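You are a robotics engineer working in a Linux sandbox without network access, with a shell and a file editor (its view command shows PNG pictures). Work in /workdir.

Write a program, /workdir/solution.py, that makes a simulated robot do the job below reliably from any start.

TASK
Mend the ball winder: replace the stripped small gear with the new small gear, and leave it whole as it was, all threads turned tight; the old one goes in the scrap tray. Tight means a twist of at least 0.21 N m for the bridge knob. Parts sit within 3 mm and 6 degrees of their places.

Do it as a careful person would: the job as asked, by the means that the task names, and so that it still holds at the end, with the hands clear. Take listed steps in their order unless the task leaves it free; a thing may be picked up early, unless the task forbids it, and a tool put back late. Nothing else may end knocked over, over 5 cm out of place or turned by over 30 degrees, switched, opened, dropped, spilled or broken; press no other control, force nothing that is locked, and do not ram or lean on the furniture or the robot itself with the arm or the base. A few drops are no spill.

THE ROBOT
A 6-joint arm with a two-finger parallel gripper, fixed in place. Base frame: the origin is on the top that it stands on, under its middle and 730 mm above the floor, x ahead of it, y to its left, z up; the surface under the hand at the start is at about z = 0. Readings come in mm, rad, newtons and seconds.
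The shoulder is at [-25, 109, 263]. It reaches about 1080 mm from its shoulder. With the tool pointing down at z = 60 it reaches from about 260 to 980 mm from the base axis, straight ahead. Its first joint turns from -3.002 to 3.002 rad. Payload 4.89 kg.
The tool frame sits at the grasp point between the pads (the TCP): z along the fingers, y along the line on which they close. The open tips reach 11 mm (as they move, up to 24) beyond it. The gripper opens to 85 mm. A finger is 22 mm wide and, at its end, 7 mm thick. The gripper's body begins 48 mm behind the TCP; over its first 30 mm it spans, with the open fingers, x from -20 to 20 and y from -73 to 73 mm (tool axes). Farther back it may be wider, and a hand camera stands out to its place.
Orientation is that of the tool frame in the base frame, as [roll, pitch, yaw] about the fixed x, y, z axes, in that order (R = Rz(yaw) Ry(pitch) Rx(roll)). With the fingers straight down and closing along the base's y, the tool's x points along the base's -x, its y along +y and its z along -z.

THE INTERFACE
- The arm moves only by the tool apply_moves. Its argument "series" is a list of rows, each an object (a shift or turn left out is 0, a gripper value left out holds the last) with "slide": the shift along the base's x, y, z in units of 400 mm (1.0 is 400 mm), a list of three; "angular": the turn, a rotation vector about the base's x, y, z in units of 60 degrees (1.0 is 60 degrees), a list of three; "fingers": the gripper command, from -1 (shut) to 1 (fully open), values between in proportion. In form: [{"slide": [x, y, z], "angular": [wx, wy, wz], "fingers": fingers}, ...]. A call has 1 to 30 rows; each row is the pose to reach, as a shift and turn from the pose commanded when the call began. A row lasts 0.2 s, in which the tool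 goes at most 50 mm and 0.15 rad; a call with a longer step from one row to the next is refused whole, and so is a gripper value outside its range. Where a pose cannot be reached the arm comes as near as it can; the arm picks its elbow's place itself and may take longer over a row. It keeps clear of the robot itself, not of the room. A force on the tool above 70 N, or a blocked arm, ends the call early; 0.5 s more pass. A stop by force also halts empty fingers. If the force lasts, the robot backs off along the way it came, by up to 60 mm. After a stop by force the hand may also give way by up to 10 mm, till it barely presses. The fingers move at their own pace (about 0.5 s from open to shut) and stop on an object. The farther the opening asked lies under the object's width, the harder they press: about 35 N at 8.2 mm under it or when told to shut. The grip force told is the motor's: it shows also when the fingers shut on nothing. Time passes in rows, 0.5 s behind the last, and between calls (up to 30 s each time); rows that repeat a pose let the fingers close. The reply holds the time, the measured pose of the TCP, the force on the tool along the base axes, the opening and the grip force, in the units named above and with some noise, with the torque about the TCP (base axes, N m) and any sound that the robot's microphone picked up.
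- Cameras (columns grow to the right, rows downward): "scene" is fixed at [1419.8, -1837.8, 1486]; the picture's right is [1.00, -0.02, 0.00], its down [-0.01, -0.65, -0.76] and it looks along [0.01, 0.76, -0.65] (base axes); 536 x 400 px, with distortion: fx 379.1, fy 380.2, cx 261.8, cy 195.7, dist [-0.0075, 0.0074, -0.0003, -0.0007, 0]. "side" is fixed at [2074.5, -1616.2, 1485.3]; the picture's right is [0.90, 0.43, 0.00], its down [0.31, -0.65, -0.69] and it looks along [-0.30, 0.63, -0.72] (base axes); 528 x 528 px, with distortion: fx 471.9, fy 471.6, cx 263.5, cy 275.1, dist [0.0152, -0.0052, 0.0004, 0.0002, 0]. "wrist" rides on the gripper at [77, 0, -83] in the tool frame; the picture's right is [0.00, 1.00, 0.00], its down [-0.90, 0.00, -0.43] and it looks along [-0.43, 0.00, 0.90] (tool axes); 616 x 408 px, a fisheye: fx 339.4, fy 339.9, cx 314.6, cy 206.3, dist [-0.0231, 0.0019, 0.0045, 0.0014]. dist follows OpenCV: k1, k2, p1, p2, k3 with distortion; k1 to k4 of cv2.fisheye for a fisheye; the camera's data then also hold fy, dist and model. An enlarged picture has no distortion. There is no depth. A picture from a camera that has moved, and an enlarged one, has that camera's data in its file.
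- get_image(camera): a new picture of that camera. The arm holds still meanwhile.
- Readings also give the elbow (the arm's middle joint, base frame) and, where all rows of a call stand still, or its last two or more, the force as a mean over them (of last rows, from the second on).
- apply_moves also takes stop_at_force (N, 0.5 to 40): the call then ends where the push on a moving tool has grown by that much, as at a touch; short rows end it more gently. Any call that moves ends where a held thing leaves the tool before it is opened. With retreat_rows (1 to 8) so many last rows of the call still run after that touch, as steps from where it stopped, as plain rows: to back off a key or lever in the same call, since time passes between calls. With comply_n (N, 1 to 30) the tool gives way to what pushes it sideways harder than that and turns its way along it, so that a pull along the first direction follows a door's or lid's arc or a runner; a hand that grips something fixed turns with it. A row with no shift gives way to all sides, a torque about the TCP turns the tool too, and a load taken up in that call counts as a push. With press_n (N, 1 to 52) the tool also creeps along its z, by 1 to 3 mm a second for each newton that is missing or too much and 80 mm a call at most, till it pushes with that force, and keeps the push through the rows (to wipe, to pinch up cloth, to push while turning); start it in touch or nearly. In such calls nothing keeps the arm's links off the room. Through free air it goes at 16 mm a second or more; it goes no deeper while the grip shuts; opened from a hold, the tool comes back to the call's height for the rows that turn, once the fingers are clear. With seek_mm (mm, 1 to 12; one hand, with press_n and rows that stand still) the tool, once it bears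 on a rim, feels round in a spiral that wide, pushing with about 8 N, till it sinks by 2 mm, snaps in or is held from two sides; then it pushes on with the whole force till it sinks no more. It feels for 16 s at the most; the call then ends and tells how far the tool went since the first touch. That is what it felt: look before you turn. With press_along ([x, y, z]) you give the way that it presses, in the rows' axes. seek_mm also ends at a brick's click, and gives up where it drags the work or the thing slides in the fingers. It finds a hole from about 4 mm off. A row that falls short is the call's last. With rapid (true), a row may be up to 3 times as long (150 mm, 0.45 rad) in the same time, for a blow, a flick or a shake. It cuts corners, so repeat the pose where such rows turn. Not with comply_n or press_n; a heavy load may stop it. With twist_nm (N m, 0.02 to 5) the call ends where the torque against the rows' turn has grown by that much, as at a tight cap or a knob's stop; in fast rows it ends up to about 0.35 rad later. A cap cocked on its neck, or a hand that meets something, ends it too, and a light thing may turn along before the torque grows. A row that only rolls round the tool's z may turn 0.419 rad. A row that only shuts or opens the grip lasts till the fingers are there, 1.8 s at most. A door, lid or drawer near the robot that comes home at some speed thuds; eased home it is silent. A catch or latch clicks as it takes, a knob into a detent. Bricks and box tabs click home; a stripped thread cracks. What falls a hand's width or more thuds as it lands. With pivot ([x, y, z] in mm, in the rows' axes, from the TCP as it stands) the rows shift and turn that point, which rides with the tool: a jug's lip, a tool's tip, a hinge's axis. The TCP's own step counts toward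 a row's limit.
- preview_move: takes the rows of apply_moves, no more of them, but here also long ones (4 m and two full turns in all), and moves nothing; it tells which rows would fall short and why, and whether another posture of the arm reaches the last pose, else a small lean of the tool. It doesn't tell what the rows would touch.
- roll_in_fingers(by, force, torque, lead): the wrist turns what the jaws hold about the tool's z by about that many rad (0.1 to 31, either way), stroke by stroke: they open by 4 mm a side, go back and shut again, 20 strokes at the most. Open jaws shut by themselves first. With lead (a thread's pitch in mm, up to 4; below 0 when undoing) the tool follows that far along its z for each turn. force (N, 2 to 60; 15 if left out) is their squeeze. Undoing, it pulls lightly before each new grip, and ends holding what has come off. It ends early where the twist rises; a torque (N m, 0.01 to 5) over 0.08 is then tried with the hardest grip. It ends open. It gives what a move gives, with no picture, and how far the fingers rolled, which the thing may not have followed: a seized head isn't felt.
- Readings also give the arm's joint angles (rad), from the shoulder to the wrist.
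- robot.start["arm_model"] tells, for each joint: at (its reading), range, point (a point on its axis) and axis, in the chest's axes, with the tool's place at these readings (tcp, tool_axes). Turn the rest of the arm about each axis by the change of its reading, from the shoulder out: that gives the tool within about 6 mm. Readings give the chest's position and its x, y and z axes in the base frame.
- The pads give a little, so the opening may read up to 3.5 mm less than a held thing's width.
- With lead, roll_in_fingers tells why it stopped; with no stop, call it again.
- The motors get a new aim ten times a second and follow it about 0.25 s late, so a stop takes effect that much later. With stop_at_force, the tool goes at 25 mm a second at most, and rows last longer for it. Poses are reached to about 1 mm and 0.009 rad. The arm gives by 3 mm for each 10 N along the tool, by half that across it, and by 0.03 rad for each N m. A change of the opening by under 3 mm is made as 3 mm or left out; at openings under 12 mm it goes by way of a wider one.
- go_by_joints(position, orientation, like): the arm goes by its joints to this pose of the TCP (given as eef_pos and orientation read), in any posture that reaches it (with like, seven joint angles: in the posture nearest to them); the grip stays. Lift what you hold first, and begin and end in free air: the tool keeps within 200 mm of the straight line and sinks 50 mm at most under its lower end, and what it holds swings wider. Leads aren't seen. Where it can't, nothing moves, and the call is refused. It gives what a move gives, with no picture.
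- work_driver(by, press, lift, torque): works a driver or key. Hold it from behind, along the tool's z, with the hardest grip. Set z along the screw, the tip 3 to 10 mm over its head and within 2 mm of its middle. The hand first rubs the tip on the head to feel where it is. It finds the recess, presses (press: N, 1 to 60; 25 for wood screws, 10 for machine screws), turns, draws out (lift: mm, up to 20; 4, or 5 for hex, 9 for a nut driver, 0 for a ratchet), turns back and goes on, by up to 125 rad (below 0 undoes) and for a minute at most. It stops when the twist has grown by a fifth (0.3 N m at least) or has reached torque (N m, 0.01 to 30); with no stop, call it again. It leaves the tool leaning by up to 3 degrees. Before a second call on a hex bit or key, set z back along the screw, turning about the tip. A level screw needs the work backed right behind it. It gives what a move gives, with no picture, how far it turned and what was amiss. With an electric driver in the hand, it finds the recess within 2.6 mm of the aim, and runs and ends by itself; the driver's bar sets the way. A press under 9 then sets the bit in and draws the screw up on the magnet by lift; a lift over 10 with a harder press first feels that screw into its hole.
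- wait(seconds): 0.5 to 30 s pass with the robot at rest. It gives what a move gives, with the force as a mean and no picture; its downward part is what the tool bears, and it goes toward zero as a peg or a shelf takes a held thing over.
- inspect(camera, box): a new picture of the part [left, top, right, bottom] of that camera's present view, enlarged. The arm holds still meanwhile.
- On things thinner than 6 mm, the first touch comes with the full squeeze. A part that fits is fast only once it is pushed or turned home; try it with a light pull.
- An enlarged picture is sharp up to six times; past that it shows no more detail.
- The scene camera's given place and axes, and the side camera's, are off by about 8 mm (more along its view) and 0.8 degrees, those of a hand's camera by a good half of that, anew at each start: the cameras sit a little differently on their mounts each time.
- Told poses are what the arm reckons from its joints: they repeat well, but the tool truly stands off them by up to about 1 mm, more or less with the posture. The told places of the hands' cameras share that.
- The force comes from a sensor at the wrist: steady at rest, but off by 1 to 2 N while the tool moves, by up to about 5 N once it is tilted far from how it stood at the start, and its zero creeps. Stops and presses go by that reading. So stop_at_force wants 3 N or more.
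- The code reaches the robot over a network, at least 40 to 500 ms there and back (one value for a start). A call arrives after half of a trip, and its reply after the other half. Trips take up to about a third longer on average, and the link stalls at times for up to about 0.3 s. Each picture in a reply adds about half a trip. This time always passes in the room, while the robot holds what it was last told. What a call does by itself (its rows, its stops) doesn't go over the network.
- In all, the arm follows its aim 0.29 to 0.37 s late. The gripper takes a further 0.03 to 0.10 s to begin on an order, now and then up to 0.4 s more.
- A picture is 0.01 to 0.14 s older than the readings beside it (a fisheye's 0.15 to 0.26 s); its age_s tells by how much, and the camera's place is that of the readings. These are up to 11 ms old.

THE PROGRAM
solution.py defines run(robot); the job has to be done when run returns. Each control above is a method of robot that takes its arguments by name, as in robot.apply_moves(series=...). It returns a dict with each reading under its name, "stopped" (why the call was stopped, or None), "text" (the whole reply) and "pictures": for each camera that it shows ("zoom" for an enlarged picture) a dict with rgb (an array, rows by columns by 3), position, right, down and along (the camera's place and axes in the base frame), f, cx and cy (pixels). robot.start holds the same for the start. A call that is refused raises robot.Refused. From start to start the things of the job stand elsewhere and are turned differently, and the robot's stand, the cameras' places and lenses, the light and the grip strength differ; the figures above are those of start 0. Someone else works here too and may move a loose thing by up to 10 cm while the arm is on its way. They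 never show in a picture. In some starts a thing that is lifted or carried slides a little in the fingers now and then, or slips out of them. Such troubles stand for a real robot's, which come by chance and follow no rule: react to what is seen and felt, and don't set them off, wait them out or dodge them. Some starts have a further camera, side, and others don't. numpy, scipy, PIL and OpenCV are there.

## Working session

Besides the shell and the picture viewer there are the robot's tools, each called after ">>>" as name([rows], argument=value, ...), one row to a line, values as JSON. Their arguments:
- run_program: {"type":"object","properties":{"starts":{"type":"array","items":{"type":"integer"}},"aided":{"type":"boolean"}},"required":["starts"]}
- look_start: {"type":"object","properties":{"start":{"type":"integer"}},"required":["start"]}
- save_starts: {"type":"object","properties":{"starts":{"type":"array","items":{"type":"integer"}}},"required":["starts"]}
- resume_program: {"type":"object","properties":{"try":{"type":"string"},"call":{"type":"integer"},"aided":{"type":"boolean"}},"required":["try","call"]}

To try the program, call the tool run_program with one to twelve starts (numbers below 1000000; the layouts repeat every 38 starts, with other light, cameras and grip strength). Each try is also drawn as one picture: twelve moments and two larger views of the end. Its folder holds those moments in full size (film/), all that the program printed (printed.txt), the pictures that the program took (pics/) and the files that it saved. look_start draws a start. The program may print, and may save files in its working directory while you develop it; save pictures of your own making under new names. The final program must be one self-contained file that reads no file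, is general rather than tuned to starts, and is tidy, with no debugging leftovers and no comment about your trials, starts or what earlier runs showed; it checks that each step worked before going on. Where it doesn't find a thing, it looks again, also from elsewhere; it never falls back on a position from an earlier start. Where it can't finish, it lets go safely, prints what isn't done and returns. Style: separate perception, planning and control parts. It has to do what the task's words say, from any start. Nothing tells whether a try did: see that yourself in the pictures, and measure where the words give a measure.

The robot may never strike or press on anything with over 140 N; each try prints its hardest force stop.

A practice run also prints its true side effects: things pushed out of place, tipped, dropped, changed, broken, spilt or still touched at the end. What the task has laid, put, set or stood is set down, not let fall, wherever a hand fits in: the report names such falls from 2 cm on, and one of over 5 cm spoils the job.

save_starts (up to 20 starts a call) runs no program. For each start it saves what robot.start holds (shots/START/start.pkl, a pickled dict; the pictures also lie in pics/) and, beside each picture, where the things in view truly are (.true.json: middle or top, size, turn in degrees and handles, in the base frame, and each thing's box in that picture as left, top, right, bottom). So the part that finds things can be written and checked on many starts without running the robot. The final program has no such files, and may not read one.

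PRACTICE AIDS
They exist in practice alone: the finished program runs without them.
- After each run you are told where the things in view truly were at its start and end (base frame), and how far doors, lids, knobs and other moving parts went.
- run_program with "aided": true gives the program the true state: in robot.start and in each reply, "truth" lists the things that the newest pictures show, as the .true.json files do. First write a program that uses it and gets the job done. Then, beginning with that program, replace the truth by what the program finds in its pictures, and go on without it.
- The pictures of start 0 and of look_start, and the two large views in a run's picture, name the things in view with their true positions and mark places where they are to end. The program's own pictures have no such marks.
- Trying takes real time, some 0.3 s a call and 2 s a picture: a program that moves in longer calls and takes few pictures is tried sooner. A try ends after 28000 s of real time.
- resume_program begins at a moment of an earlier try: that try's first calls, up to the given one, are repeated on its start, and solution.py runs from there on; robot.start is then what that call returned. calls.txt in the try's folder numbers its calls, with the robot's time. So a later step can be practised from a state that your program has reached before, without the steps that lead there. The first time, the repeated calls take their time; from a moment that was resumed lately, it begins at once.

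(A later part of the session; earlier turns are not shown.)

```bash
cd /workdir && cat src/c_perception.py src/d_scene.py
```

```text
# ======================================================================================
# Perception
# ======================================================================================

def tool_pose(reading):
    return shift(*reading["eef_pos"]) @ twist(Rotation.from_euler("xyz", reading["orientation"]).as_rotvec())


def camera_pose(picture):
    axes = np.c_[picture["right"], picture["down"], picture["along"]]
    return shift(*picture["position"]) @ twist(Rotation.from_matrix(axes).as_rotvec())


class View:
    """A picture of the wrist camera. `mount` corrects the camera's told pose."""

    def __init__(self, picture, tool, opening, mount):
        self.rgb = np.asarray(picture["rgb"], np.uint8)
        self.told = camera_pose(picture)
        self.focal = np.array([picture["f"], picture.get("fy", picture["f"])])
        self.centre = np.array([picture["cx"], picture["cy"]])
        self.fisheye = list(picture["dist"]) if picture.get("model") == "fisheye" else None
        self.tool, self.opening, self.mount = tool, opening, mount
        smooth = cv2.GaussianBlur(self.rgb.astype(np.float32), (0, 0), 0.9 if self.fisheye else 1.5)
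        self.lab = cv2.cvtColor(smooth / 255, cv2.COLOR_RGB2Lab) * np.float32([1, 1.3, 1])

    @cached_property
    def colours(self):
        """Each pixel's warmth, pinkness and brightness, as logarithms and measured against the mat."""
        red, green, blue = cv2.split(np.log(cv2.GaussianBlur(np.float32(self.rgb), (0, 0), 1.3) + 4))
        colours = np.dstack([red - blue, red + blue - 2 * green, green])
        greenest = red - green < np.percentile(red - green, 4) + 0.04
        return colours - np.median(colours[greenest], axis=0)

    @property
    def camera(self):
        return self.told @ self.mount

    def project(self, points, camera=None):
        local = apply(inverse(self.camera if camera is None else camera), points)
        if not self.fisheye:
            return self.centre + self.focal * local[:, :2] / np.maximum(local[:, 2:], 1e-3)
        radius = np.linalg.norm(local[:, :2], axis=1) + 1e-9
        off_axis = np.arctan2(radius, local[:, 2])
        bent = off_axis * np.polyval([*self.fisheye[::-1], 1], off_axis ** 2)
        return self.centre + self.focal * local[:, :2] * (bent / radius)[:, None]

    def contains(self, pixels, border=3):
        return ((pixels > border) & (pixels < np.array(self.rgb.shape[1::-1]) - 1 - border)).all(axis=1)

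    def visible(self, points, others=()):
        """Which points are hidden neither by the hand nor by the other (shape, pose) pairs."""
        shown = self.contains(self.project(points))
        blockers = [(hand(round(self.opening)), self.tool, 1.0)] + [(*other, -0.4) for other in others]
        for shape, pose, grown in blockers:
            local, eye = apply(inverse(pose), points), apply(inverse(pose), origin(self.camera))
            for piece in shape.pieces:
                if (piece.planes[:, :3] @ eye + piece.planes[:, 3]).max() > 15:
                    shown[shown] = ~piece.hides(local[shown], eye, grown)
        return shown


def sample(image, pixels):
    pixels = np.float32(pixels)
    return cv2.remap(image, pixels[..., 0], pixels[..., 1], cv2.INTER_LINEAR, borderMode=cv2.BORDER_REPLICATE)


def within(colours, bounds):
    low, high = np.float32(bounds).T
    return ((colours > low) & (colours < high)).all(axis=-1)


def outline(piece, pose, eye):
    """The closed line on a piece that bounds it as seen from above, in the piece's frame."""
    points = apply(pose, piece.points) - eye
    flat = points[:, :2] / np.maximum(-points[:, 2:], 1.0)
    return piece.points[cv2.convexHull(np.float32(flat * 1000), returnPoints=False).ravel()]


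def edge_points(view, shape, pose, others):
    """Visible points, evenly spaced in the picture, on a shape's edges, and the edges' directions."""
    eye = origin(view.camera)
    points, directions = [], []
    for line in [outline(piece, pose, eye) for piece in shape.pieces if not piece.rough] + list(shape.marks):
        legs = np.roll(line, -1, axis=0) - line
        rays = unit(apply(pose, line) - eye)
        lengths = view.focal[0] * np.linalg.norm(np.roll(rays, -1, axis=0) - rays, axis=1)
        ends = np.cumsum(lengths)
        stations = np.arange(1.0, ends[-1], 3.0 if view.fisheye else 6.0)
        leg = np.searchsorted(ends, stations)
        points.append(line[leg] + legs[leg] * (1 - (ends[leg] - stations) / lengths[leg])[:, None])
        directions.append(unit(legs[leg]))
    points, directions = np.vstack(points), np.vstack(directions)
    placed = apply(pose, points)
    shown = view.visible(placed + 2.0 * unit(eye - placed), [(shape, pose), *others])
    return points[shown], directions[shown]


@dataclass
class Edges:
    """Points of a shape, each with the nearby edge of a picture that it should lie on."""
    view: View
    points: np.ndarray
    normals: np.ndarray
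    targets: np.ndarray
    noise: np.ndarray
    strength: np.ndarray

    def misses(self, pose, camera):
        """The distances to the edges, in units of the noise to be expected."""
        pixels = self.view.project(apply(pose, self.points), camera)
        return ((pixels - self.targets) * self.normals).sum(axis=1) / self.noise


def match_edges(view, shape, pose, others, reach):
    """Search across a shape's projected edges, `reach` mm to either side, for the picture's edges."""
    points, directions = edge_points(view, shape, pose, others)
    if len(points) < 8:
        return None
    pixels = view.project(apply(pose, points))
    along = unit(view.project(apply(pose, points + 0.1 * directions)) - pixels)
    normals = np.c_[along[:, 1], -along[:, 0]]
    scale = view.focal[0] / np.linalg.norm(apply(pose, points) - origin(view.camera), axis=1)
    span = np.maximum(reach * scale, 2.5)
    offsets = np.arange(-np.ceil(span.max()) - 2, np.ceil(span.max()) + 2.1, 0.5)
    across = pixels[:, None] + offsets[:, None] * normals[:, None]
    profile = sum(sample(view.lab, across + side * along[:, None]) for side in (-1.5, 0, 1.5)) / 3
    steep = np.linalg.norm(profile[:, 4:] - profile[:, :-4], axis=2) / 2
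    offsets, rows = offsets[2:-2], np.arange(len(points))
    crest = (steep > np.roll(steep, 1, axis=1)) & (steep >= np.roll(steep, -1, axis=1))
    crest[:, [0, -1]] = False
    merit = crest * np.sqrt(steep) * np.exp(-(offsets / span[:, None]) ** 2)
    best = np.clip(merit.argmax(axis=1), 1, len(offsets) - 2)
    before, peak, after = (steep[rows, best + k] for k in (-1, 0, 1))
    found = offsets[best] + np.clip(0.25 * (after - before) / np.maximum(2 * peak - before - after, 1e-6), -0.5, 0.5)
    strength = np.clip((peak - 0.6) / 1.5, 0, 1) * crest[rows, best]
    return Edges(view, points, normals, pixels + found[:, None] * normals, np.hypot(0.35, 0.15 * scale), strength)


@dataclass
class Fit:
    pose: np.ndarray
    support: float
    mount: np.ndarray


def fit_edges(views, shapes, pose, freedom, reaches, others=(), pivot=None, mount_freedom=(0,) * 6):
    """Move a group of shapes until its edges lie on those of the pictures.

    `shapes` holds (shape, pose in the group) pairs. `freedom` tells how far the group may be off,
    in mm and degrees along and about the axes of `pivot`; `mount_freedom` the same for the camera.
    `support` in the result is the share of visible edge points that the pictures confirm.
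    """
    spread = np.r_[freedom, mount_freedom] * np.tile(np.repeat([1, np.pi / 180], 3), 2)
    free = np.flatnonzero(spread)
    pivot = pose if pivot is None else pivot
    relative, first_mount = inverse(pivot) @ pose, views[0].mount

    def unpack(values):
        step = np.zeros(12)
        step[free] = values * spread[free]
        return pivot @ nudge(step[:6]) @ relative, first_mount @ nudge(step[6:])

    def misses(values):
        group, mount = unpack(values)
        return np.concatenate([edges.misses(group @ place, edges.view.told @ mount) for edges, place in matches])

    values, support = np.zeros(len(free)), 0.0
    for reach in reaches:
        group, mount = unpack(values)
        placed = [(shape, group @ place) for shape, place in shapes]
        matches = []
        for view in views:
            view.mount = mount
            for index, (shape, place) in enumerate(shapes):
                edges = match_edges(view, shape, group @ place, [*others, *placed[:index], *placed[index + 1:]], reach)
                matches += [(edges, place)] if edges else []
        if not matches:
            return Fit(pose, 0.0, first_mount)
        strength = np.concatenate([edges.strength for edges, _ in matches])
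        slopes = np.stack([misses(values + step) - misses(values) for step in 1e-3 * np.eye(len(free))], axis=1) / 1e-3
        for width in np.geomspace(max(3 * reach, 1.5), max(0.6 * reach, 1.0), 6):
            errors = misses(values)
            weighted = slopes.T * (0.1 * strength / (1 + (errors / width) ** 2) ** 2)
            values = values - np.linalg.solve(weighted @ slopes + np.eye(len(free)), weighted @ errors + values)
        support = np.mean((np.abs(misses(values)) < 2.5) * strength)
    return Fit(unpack(values)[0], support, unpack(values)[1])



class Plan:
    """A picture thrown onto the level of the mat, over the bench's grid."""

    def __init__(self, view):
        self.eye = origin(view.camera)
        points = np.dstack([GRID, np.full(GRID.shape[:2], MAT_TOP)])
        self.colours = sample(view.colours, view.project(points.reshape(-1, 3)).reshape(GRID.shape))
        coarse = points[2::4, 2::4]
        steep = np.linalg.norm(coarse[..., :2] - self.eye[:2], axis=-1) < 1.7 * self.eye[2]
        steep[steep] = view.visible(coarse[steep])
        self.seen = np.kron(steep, np.ones((4, 4), bool))

    def shows(self, colour, width=6.0):
        """The patches of a colour that are at least so wide."""
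        matching = np.uint8(self.seen & within(self.colours, colour))
        matching = cv2.medianBlur(matching, round(width / CELL / 2) | 1)
        return cv2.morphologyEx(matching, cv2.MORPH_OPEN, np.ones((round(width / CELL),) * 2, np.uint8))

    def throw(self, points, height=MAT_TOP):
        """Where the sight lines through the points come to that height."""
        return self.eye + (points - self.eye) * (self.eye[2] - height) / np.maximum(self.eye[2] - points[..., 2:], 20)

    def cover(self, solids, pose, evidence, slack=15):
        """Slide some solids till their shadow covers the evidence best; gives the score and the new pose."""
        shadows = [cells(self.throw(apply(pose @ place, piece.points)))
                   for shape, place in solids for piece in shape.pieces]
        corner = np.floor(np.vstack(shadows).min(axis=0)) - 4
        size = (np.vstack(shadows).max(axis=0) - corner + 5).astype(int)
        inside = np.zeros(size[::-1], np.float32)
        for shadow in shadows:
            paint(inside, shadow - corner, 1)
        kernel = 2 * inside - cv2.dilate(inside, np.ones((7, 7), np.uint8))
        window = cv2.getRectSubPix(evidence, (size + 2 * slack).tolist(), (corner + (size - 1) / 2).tolist())
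        _, score, _, best = cv2.minMaxLoc(cv2.matchTemplate(window, kernel, cv2.TM_CCORR) / np.abs(kernel).sum())
        nearness = (self.eye[2] - apply(pose, solids[0][0].middle)[2]) / (self.eye[2] - MAT_TOP)
        return score, shift(*(np.array(best) - slack) * CELL * nearness) @ pose


class Scene:
    """What is known of the bench: where the things and the mat are."""

    def __init__(self):
        self.poses = {}
        self.fixtures = []
        self.mat = np.zeros(GRID.shape[:2], np.uint8)

    def home(self, part):
        return self.poses[WINDER] @ part.home

    def height_on_post(self, part):
        """How far above its home a part is on its post; None if it is elsewhere."""
        if not isinstance(part, Part) or part not in self.poses:
            return None
        *aside, height = origin(inverse(self.home(part)) @ self.poses[part])
        return height if np.hypot(*aside) < 4 and abs(height) < part.tips[0] - part.home[2, 3] + 2 else None

    def is_home(self, part):
        height = self.height_on_post(part)
        return height is not None and abs(height) < 2.0

    def put(self, thing, pose):
        """Note a thing's pose. The winder takes along what is on its posts."""
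        if thing is WINDER and WINDER in self.poses:
            for part in [part for part in self.poses if self.height_on_post(part) is not None]:
                self.poses[part] = pose @ inverse(self.poses[WINDER]) @ self.poses[part]
        self.poses[thing] = pose

    def members(self, thing):
        """The things that are seen as one with a thing, each with its pose in that thing's frame."""
        if thing is not WINDER:
            return {thing: LEVEL}
        parts = [part for part in self.poses if self.is_home(part)] if WINDER in self.poses else COVERING
        return {WINDER: LEVEL} | {part: part.home for part in parts}

    def solids(self, without=()):
        return [(thing.shape, pose) for thing, pose in self.poses.items() if thing not in without] + self.fixtures

    def relief(self, margin=0.0, without=(), extra=()):
        """A map of the heights of the bench and all on it, each thing widened by the margin."""
        chart = np.float32(self.mat * MAT_TOP if self.mat.any() else self.mat + MAT_TOP)
        pieces = [apply(pose, piece.points) for shape, pose in [*self.solids(without), *extra]
                  for piece in shape.pieces]
        for points in sorted(pieces, key=lambda points: points[:, 2].max()):
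            paint(chart, cells(points), points[:, 2].max(), margin)
        return chart

    def map_mat(self, views):
        green = np.max([Plan(view).shows(GREEN) for view in views], axis=0)
        _, labels, stats, _ = cv2.connectedComponentsWithStats(green)
        largest = labels == 1 + stats[1:, cv2.CC_STAT_AREA].argmax()
        paint(self.mat, cv2.findNonZero(np.uint8(largest))[:, 0], 1)


SURE = 0.5   # the support that a fit needs to count


def refit(views, solids, guess, freedom, others, pivot=None, starts=(LEVEL,)):
    """Fit near a guess, and also farther afield in case the thing has moved."""
    freedom = np.array(freedom, float)
    near = fit_edges(views, solids, guess, np.minimum(freedom, 1.0), (1.5, 1.0), others, pivot)
    if near.support > 0.85:
        return near
    far = max((fit_edges(views, solids, guess @ start, freedom, (7, 3.5, 1.5, 1.0), others, pivot) for start in starts),
              key=lambda fit: fit.support)
    return far if far.support > near.support + 0.04 else near


def sight(views, scene, thing, guess):
    """Fit a thing that lies about where it is guessed to."""
    members = scene.members(thing)
    rocking = 3.0 if thing is CRANK else 0.0
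    freedom = (8, 8, 0.5, rocking, 0, min(thing.period, 6))
    starts = [turn("z", third * thing.period / 3) for third in (0, 1, -1)] if 0 < thing.period < 30 else [LEVEL]
    solids = [(member.shape, place) for member, place in members.items()]
    return refit(views, solids, guess, freedom, scene.solids(without=members), starts=starts)


def sight_on_post(views, scene, part, height=0.0):
    """Fit a part that is taken to be on its post, at about that height above its home."""
    freedom = (0.7, 0.7, 5, 0, 0, min(part.period, 6))
    return refit(views, [(part.shape, LEVEL)], raised(scene.home(part), height), freedom, scene.solids([part]))


def sight_in_hand(views, scene, part, held):
    """Fit a part between the fingers, where it may have slid and turned; poses are in the tool frame."""
    tool = views[0].tool
    freedom = (5, 0.7, 5, 0.5, 8, min(part.period, 4))
    fit = refit(views, [(part.shape, LEVEL)], tool @ held, freedom, (), pivot=tool @ shift(z=15))
    return Fit(inverse(tool) @ fit.pose, fit.support, fit.mount)


def candidates(plan, scene, thing):
    """Poses at which a thing would cover a patch of its colour, the likeliest first."""
    members = scene.members(thing)
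    solids = [(member.shape, place) for member, place in members.items()]
    matching = plan.shows(thing.colour, 50 if thing is WINDER else 6)
    evidence = np.float32(plan.seen * (2.0 * matching - 1))
    ground = scene.relief(without=members)
    area = np.prod(np.sort(np.ptp(thing.shape.skin, axis=0))[1:]) / CELL ** 2
    ahead = heading(scene.poses[WINDER]) if WINDER in scene.poses else 0.0
    yaws = ahead + (np.arange(-thing.period / 2, thing.period / 2, 7.5) if thing.period > 30 else np.zeros(1))
    _, _, stats, centres = cv2.connectedComponentsWithStats(matching)
    found = []
    for blob, centre in zip(stats[1:], centres[1:]):
        if not 0.08 * area < blob[cv2.CC_STAT_AREA] < 6 * area:
            continue
        seen_at = np.r_[centre * CELL - GRID_REACH, MAT_TOP]
        floor = under(ground, seen_at)
        middle = plan.throw(seen_at, floor + thing.shape.middle[2])
        found += [plan.cover(solids, shift(*middle) @ turn("z", yaw) @ shift(*-thing.shape.middle), evidence)
                  for yaw in yaws]
    distinct = []
    for score, pose in sorted(found, key=lambda entry: -entry[0]):
        if score > 0.25 and all(distance(pose, other) > 15 or angle(pose, other) > 20 for other in distinct):
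            distinct.append(pose)
    return distinct[:6]


def search(view, scene, thing):
    """Look for a thing anywhere in a picture."""
    rivals = [pose for other, pose in scene.poses.items() if other is not thing and other.colour == thing.colour]
    fits = [sight([view], scene, thing, pose) for pose in candidates(Plan(view), scene, thing)]
    fits = [fit for fit in fits if all(distance(fit.pose, rival) > 15 for rival in rivals)]
    return max(fits, key=lambda fit: fit.support, default=Fit(LEVEL, 0.0, view.mount))


def calibrate(views, guess, mount):
    """Fit the whole winder and the camera's mount together, best to pictures from several sides."""
    for view in views:
        view.mount = mount
    solids = [(WINDER.shape, LEVEL)] + [(part.shape, part.home) for part in COVERING]
    return fit_edges(views, solids, guess, (10, 10, 0.5, 0, 0, 3), (12, 8, 5, 3, 1.5, 1.5),
                     mount_freedom=(5, 5, 5, 0.7, 0.7, 0.7))
```

```bash
cd /workdir && cat src/e_planning.py src/f_control.py
```

```text
# ======================================================================================
# Planning
# ======================================================================================

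STANDOFF = 60.0   # the hand comes to a grasp, and leaves it, along its fingers from this far
HEADROOM = 15.0   # kept under the hand and its load on the way


class Trouble(Exception):
    """A step did not go as planned."""


class Kinematics:
    """The arm's joints, to tell which poses it takes up with ease."""

    MOST_BACKWARD = -0.19   # rad; the upper arm is kept from leaning into the room behind

    def __init__(self, start):
        model, chest = start["arm_model"], np.array(start["chest position"])
        real = np.any(model["axis"], axis=1)
        self.angles, self.limits, self.axes = (np.array(model[key])[real] for key in ("at", "range", "axis"))
        self.points = np.array(model["point"])[real] + chest
        self.tool = shift(*(chest + model["tcp"]))
        self.tool[:3, :3] = np.transpose(model["tool_axes"])

    def polar(self, pose):
        """A tool pose as radius, bearing and height about the first joint, and azimuth, tilt and roll."""
        x, y = pose[:2, 3] - self.points[0, :2]
        turns = Rotation.from_matrix((pose @ DOWN)[:3, :3]).as_euler("ZYX")
        return np.r_[np.hypot(x, y), np.arctan2(y, x), pose[2, 3], turns]

    def cartesian(self, polar):
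        radius, bearing, height, *turns = polar
        place = self.points[0, :2] + radius * np.array([np.cos(bearing), np.sin(bearing)])
        return shift(*place, height) @ twist(Rotation.from_euler("ZYX", turns).as_rotvec()) @ DOWN

    def forward(self, angles):
        """The tool's poses and Jacobians for many sets of joint angles."""
        frames, axes, points = np.tile(LEVEL, (len(angles), 1, 1)), [], []
        for axis, point, turned in zip(self.axes, self.points, (angles - self.angles).T):
            axes.append(frames[:, :3, :3] @ axis)
            points.append(frames[:, :3, :3] @ point + frames[:, :3, 3])
            joint = np.tile(LEVEL, (len(angles), 1, 1))
            joint[:, :3, :3] = Rotation.from_rotvec(turned[:, None] * axis).as_matrix()
            joint[:, :3, 3] = point - joint[:, :3, :3] @ point
            frames = frames @ joint
        tools = frames @ self.tool
        columns = [np.c_[np.cross(axis, tools[:, :3, 3] - point), 300 * axis] for axis, point in zip(axes, points)]
        return tools, np.stack(columns, axis=2)

    def reaches(self, poses, bend=0.4):
        """For each pose, whether it is within easy reach, with the elbow bent by so much at least."""
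        change = np.array([self.polar(pose) for pose in poses]) - self.polar(self.tool)
        angles, poses = np.tile(self.angles, (len(poses), 1)), np.array(poses)
        angles[:, 0] += change[:, 1]
        angles[:, 5] += change[:, 1] - change[:, 3]
        for _ in range(12):
            tools, jacobians = self.forward(angles)
            turns = Rotation.from_matrix(poses[:, :3, :3] @ tools[:, :3, :3].transpose(0, 2, 1)).as_rotvec()
            errors = np.c_[poses[:, :3, 3] - tools[:, :3, 3], 300 * turns]
            steps = (np.linalg.pinv(jacobians) @ errors[..., None])[..., 0]
            angles += steps / np.maximum(np.abs(steps).max(axis=1, keepdims=True) / 0.4, 1)
        within = (angles > self.limits[:, 0] + 0.05) & (angles < self.limits[:, 1] - 0.05)
        supple = (angles[:, 2] > bend) & (np.sin(angles[:, 4]) > 0.25)
        return (np.abs(errors).max(axis=1) < 1) & within.all(axis=1) & supple & (angles[:, 1] > self.MOST_BACKWARD)


def intrusion(relief, pose, points):
    """How deep some points reach into a relief; below 0 if they stay clear."""
    placed = apply(pose, points)
    return (under(relief, placed) - placed[:, 2]).max()


def taut(heights):
    """The lowest line without dips that stays above the heights."""
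    stations = np.arange(len(heights))
    corners = np.vstack([np.c_[stations, heights], [(0, -1), (stations[-1], -1)]])
    top = sorted(index for index in ConvexHull(corners).vertices if index < len(heights))
    return np.interp(stations, top, heights[top])


def standoff(tool):
    return tool @ shift(z=-STANDOFF)


class Planner:
    def __init__(self, start, scene):
        self.scene = scene
        self.arm = Kinematics(start)
        picture = start["pictures"]["wrist"]
        self.lens = inverse(tool_pose(start)) @ camera_pose(picture)

    def route(self, start, goal, load):
        """A low arc from above the start to above the goal, on which the load's points stay clear."""
        count = int(max(distance(start, goal) / 8, angle(start, goal) / 2)) + 2
        relief = self.scene.relief(HEADROOM)
        for bulge in (0, 60, 120):
            polars = np.linspace(self.arm.polar(start), self.arm.polar(goal), count)
            polars[:, 0] += bulge * np.sin(np.linspace(0, np.pi, count))
            poses = [self.arm.cartesian(polar) for polar in polars]
            lifts = taut(np.array([max(intrusion(relief, pose, load) + HEADROOM, 0) for pose in poses]))
            path = [raised(pose, lift) for pose, lift in zip(poses, lifts)]
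            easy = self.arm.reaches(path, bend=0.1)
            if easy[easy.argmax():].all():
                return path
        raise Trouble("the arm finds no way there")

    def viewpoint(self, target, span, azimuths=(0, -40, 40), tilts=(25, 10, 45)):
        """A tool pose from which a point shows above the fingers; None if none is within reach."""
        ahead = heading(self.scene.poses[WINDER]) + FRONT if WINDER in self.scene.poses else 0.0
        seen_at = apply(self.lens @ turn("x", 12), (0, 0, span))
        poses = [shift(*target) @ facing(ahead + azimuth, tilt) @ shift(*-seen_at)
                 for azimuth in azimuths for tilt in tilts]
        return next(compress(poses, self.arm.reaches(poses)), None)

    def lookouts(self):
        """Poses from which to search for the winder."""
        return [self.viewpoint(apply(turn("z", bearing), (560, 0, 0)), 510) for bearing in (65, 45, 20, -5)]

    def overviews(self):
        """Poses from which the mat is seen, to the left and right of the winder and in front of it."""
        places = ((-170, -45), (250, -45), (45, -120), (-330, -45), (400, -45), (45, 60))
        return [self.viewpoint(apply(self.scene.poses[WINDER], (x, y, 0)), 400) for x, y in places]

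    def sides(self):
        """Poses from which the winder is seen from several sides."""
        middle = apply(self.scene.poses[WINDER], (45, 0, 30))
        return [self.viewpoint(middle, 330, *turns) for turns in
                (((70, 50), (0, 15)), ((-70, -50), (0, 15)), ((0,), (0, 10)), ((0,), (55, 45)))]

    def can_work(self, part, tool, relief):
        """Whether the open hand has room at a pose, and the arm reaches it and the space over it."""
        fingers = hand(part.opening).skin
        return (max(intrusion(relief, pose, fingers) for pose in (tool, standoff(tool))) < 1
                and self.arm.reaches([tool, standoff(tool), raised(standoff(tool), 60)]).all())

    def turns(self, part):
        """The turns about its axis that leave a part as it is, the smallest first."""
        step = part.period or 15
        return [turn("z", step * count) for count in sorted(range(-int(179 / step), int(180 / step) + 1), key=abs)]

    def grasp(self, part):
        """The tool's pose, in the part's frame, at which to take it."""
        if self.scene.height_on_post(part) is not None:
            return part.grasp
        grasps = [spin @ part.grasp for spin in self.turns(part)]
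        for margin in (8, 2):
            relief = self.scene.relief(margin, without=[part])
            for grasp in grasps:
                if self.can_work(part, self.scene.poses[part] @ grasp, relief):
                    return grasp
        raise Trouble("the hand has no room to take it")

    def place_in_tray(self, part, held):
        tray = self.scene.poses[TRAY]
        floor = shift(*origin(tray) + TRAY_FLOOR * UP) @ turn("z", heading(self.scene.poses[WINDER]))
        relief = self.scene.relief(8, without=[TRAY])
        for spin in self.turns(part):
            if self.can_work(part, floor @ spin @ inverse(held), relief):
                return floor @ spin
        raise Trouble("the hand cannot get to the scrap tray")

    def lanes(self):
        """The poses at which the hand will work beside the winder, with its openings there."""
        poses = [(self.scene.home(NEW_GEAR) @ NEW_GEAR.grasp, PLATTER.opening)]
        if NEW_GEAR in self.scene.poses and not self.scene.is_home(NEW_GEAR):
            poses.append((self.scene.poses[NEW_GEAR] @ self.grasp(NEW_GEAR), NEW_GEAR.opening))
            poses.append((self.place_in_tray(OLD_GEAR, inverse(OLD_GEAR.grasp)) @ OLD_GEAR.grasp, OLD_GEAR.opening))
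        return poses

    def parking(self, part, held):
        """Where to set a part down, leaving room for the bulkier parts that are still to come off."""
        lanes, booked = self.lanes(), []
        later = COVERING[COVERING.index(part) + 1:] if part in COVERING else ()
        for other in (BRIDGE, PLATTER):
            if other in later and self.scene.is_home(other):
                booked.append((other.shape, self.free_spot(other, inverse(other.grasp), booked, lanes)))
                lanes.append((booked[-1][1] @ other.grasp, other.opening))
        return self.free_spot(part, held, booked, lanes)

    def free_spot(self, part, held, booked, lanes):
        """The free place on the mat nearest to a part's home; things there must stay under the lanes."""
        home = self.scene.home(part)
        ceiling = np.full(GRID.shape[:2], np.inf, np.float32)
        pieces = [apply(tool, piece.points) for tool, opening in lanes for piece in hand(opening).pieces]
        for points in sorted(pieces, key=lambda points: -points[:, 2].min()):
            paint(ceiling, cells(points), points[:, 2].min(), 20)
        inland = cv2.distanceTransform(self.scene.mat, cv2.DIST_L2, 5) * CELL
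        places = GRID[::6, ::6][self.scene.mat[::6, ::6] > 0]
        places = np.c_[places, np.full(len(places), MAT_TOP)]
        for spacing in (40, 28, 18, 10):
            relief, spots = self.scene.relief(spacing, extra=booked), []
            for yaw in (0, 15, -15, 30, 45, 60, 90) if part is BRIDGE else (0, -40, 40, 90):
                spin = turn("z", heading(home) + yaw) @ shift(*-part.shape.middle * [1, 1, 0])
                points = places[:, None] + apply(spin, part.shape.skin[::3])
                fits = ((under(relief, points) <= MAT_TOP) & (under(inland, points) > 0.8 * spacing)
                        & (under(ceiling, points) > points[..., 2] + 10)).all(axis=1)
                spots += [(np.linalg.norm(place - apply(home, part.shape.middle)) + 3 * abs(yaw), shift(*place) @ spin)
                          for place in places[fits]]
            spots = [spot for _, spot in sorted(spots, key=lambda entry: entry[0])[:500]]
            if spots:
                easy = self.arm.reaches([raised(spot, 170) @ inverse(held) for spot in spots])
                relief = self.scene.relief(spacing / 2, extra=booked)
                for spot in compress(spots, easy):
                    if self.can_work(part, spot @ inverse(held), relief):
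                        return spot
        raise Trouble(f"there is no free place for the {part.name}")


# ======================================================================================
# Control
# ======================================================================================

FULL_OPENING = 85.0
MOST_ROWS = 30
BRISK, CAREFUL, GUARDED, FEELING = 45.0, 30.0, 5.0, 1.5   # mm a row


def spaced(path, step, swing=0.14):
    """Poses along a path, after its first, that lie at most `step` mm and `swing` rad apart."""
    legs = [max(distance(*leg) / step, np.radians(angle(*leg)) / swing) + 1e-9 for leg in zip(path, path[1:])]
    ends = np.r_[0, np.cumsum(legs)]
    stations = np.interp(np.linspace(0, ends[-1], int(np.ceil(ends[-1])) + 1)[1:], ends, np.arange(len(path)))
    indices = np.minimum(stations.astype(int), len(legs) - 1)
    return [blend(path[index], path[index + 1], station - index) for index, station in zip(indices, stations)]


class Arm:
    """The robot's controls in terms of poses. `aim` is the pose last commanded."""

    def __init__(self, robot):
        self.robot = robot
        self.reading = robot.start
        self.aim = self.pose
        self.sounds = ""

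    @property
    def pose(self):
        return tool_pose(self.reading)

    @property
    def force(self):
        return np.array(self.reading.get("mean force") or self.reading["ft_force"])

    @property
    def opening(self):
        return self.reading["width"]

    def holds(self, part):
        return self.reading["gripper_force"] > 10 and abs(self.opening - part.width) < 4.5

    def call(self, control, **arguments):
        """Work a control; gives the reason why it stopped early, if it did."""
        self.reading = getattr(self.robot, control)(**arguments)
        self.aim = self.pose
        self.sounds += str(self.reading.get("heard") or "")
        stopped = self.reading["stopped"] or ""
        if "left the tool" in stopped:
            raise Trouble("it slipped from the fingers")
        return stopped

    def run(self, start, poses, opening=None, **limits):
        """Run from `start` through the poses, a row each. Tells whether one of the limits stopped the arm."""
        for first in range(0, len(poses), MOST_ROWS):
            batch = poses[first:first + MOST_ROWS]
            rows = [{"slide": (slide / 400).tolist(), "angular": (rotvec / np.radians(60)).tolist()}
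                    for slide, rotvec in (between(start, pose) for pose in batch)]
            if opening is not None:
                rows[0]["fingers"] = 2 * opening / FULL_OPENING - 1
            stopped = self.call("apply_moves", series=rows, **limits)
            if stopped and not (limits and "asked" in stopped):
                raise Trouble(stopped)
            if stopped:
                return True
            if "out of reach" in self.reading["text"]:
                raise Trouble("the arm fell short")
            start = self.aim = batch[-1]
        return False

    def follow(self, path, step, opening=None):
        """Go through free air: straight to the path's beginning, and on along it."""
        lead = spaced([self.pose, path[0]], step)
        rest = spaced(path, step) if len(path) > 1 else []
        self.run(self.pose, lead + lead[-1:] * (len(lead) > 1) + rest + path[-1:] * 2, opening)

    def creep(self, goal, force=6.0, step=GUARDED):
        """Go straight to a pose until something is touched; tells whether something was."""
        return self.run(self.pose, spaced([self.pose, goal], step, 0.05) + [goal] * 2, stop_at_force=force)

    def push(self, slide, step=FEELING, **limits):
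        """Shift the aim, so that the arm's give loads whatever the tool is in touch with."""
        goal = moved(self.aim, slide)
        return self.run(self.aim, spaced([self.aim, goal], step) + [goal] * 2, **limits)

    def grip(self, opening):
        self.run(self.aim, [self.aim] * 3, opening)

    def seek(self):
        self.call("apply_moves", series=[{}] * 3, press_n=8, press_along=[0, 0, -1], seek_mm=5)


class Eyes:
    """The wrist camera."""

    def __init__(self, arm):
        self.arm = arm
        self.mount = LEVEL

    def look(self):
        picture = self.arm.robot.get_image(camera="wrist")["pictures"]["wrist"]
        return View(picture, self.arm.pose, self.arm.opening, self.mount)

    def zoom(self, view, shape, pose):
        """An enlarged picture of a shape, from where the view was taken."""
        size = np.array(view.rgb.shape[1::-1])
        pixels = np.clip(view.project(apply(pose, shape.skin)), 0, size)
        half = np.clip(0.6 * np.ptp(pixels, axis=0).max(), 55, 150)
        middle = np.clip((pixels.min(axis=0) + pixels.max(axis=0)) / 2, half, size - half)
        box = np.r_[middle - half, middle + half].astype(int).tolist()
        picture = self.arm.robot.inspect(camera="wrist", box=box)["pictures"]["zoom"]
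        return View(picture, self.arm.pose, self.arm.opening, self.mount)
```

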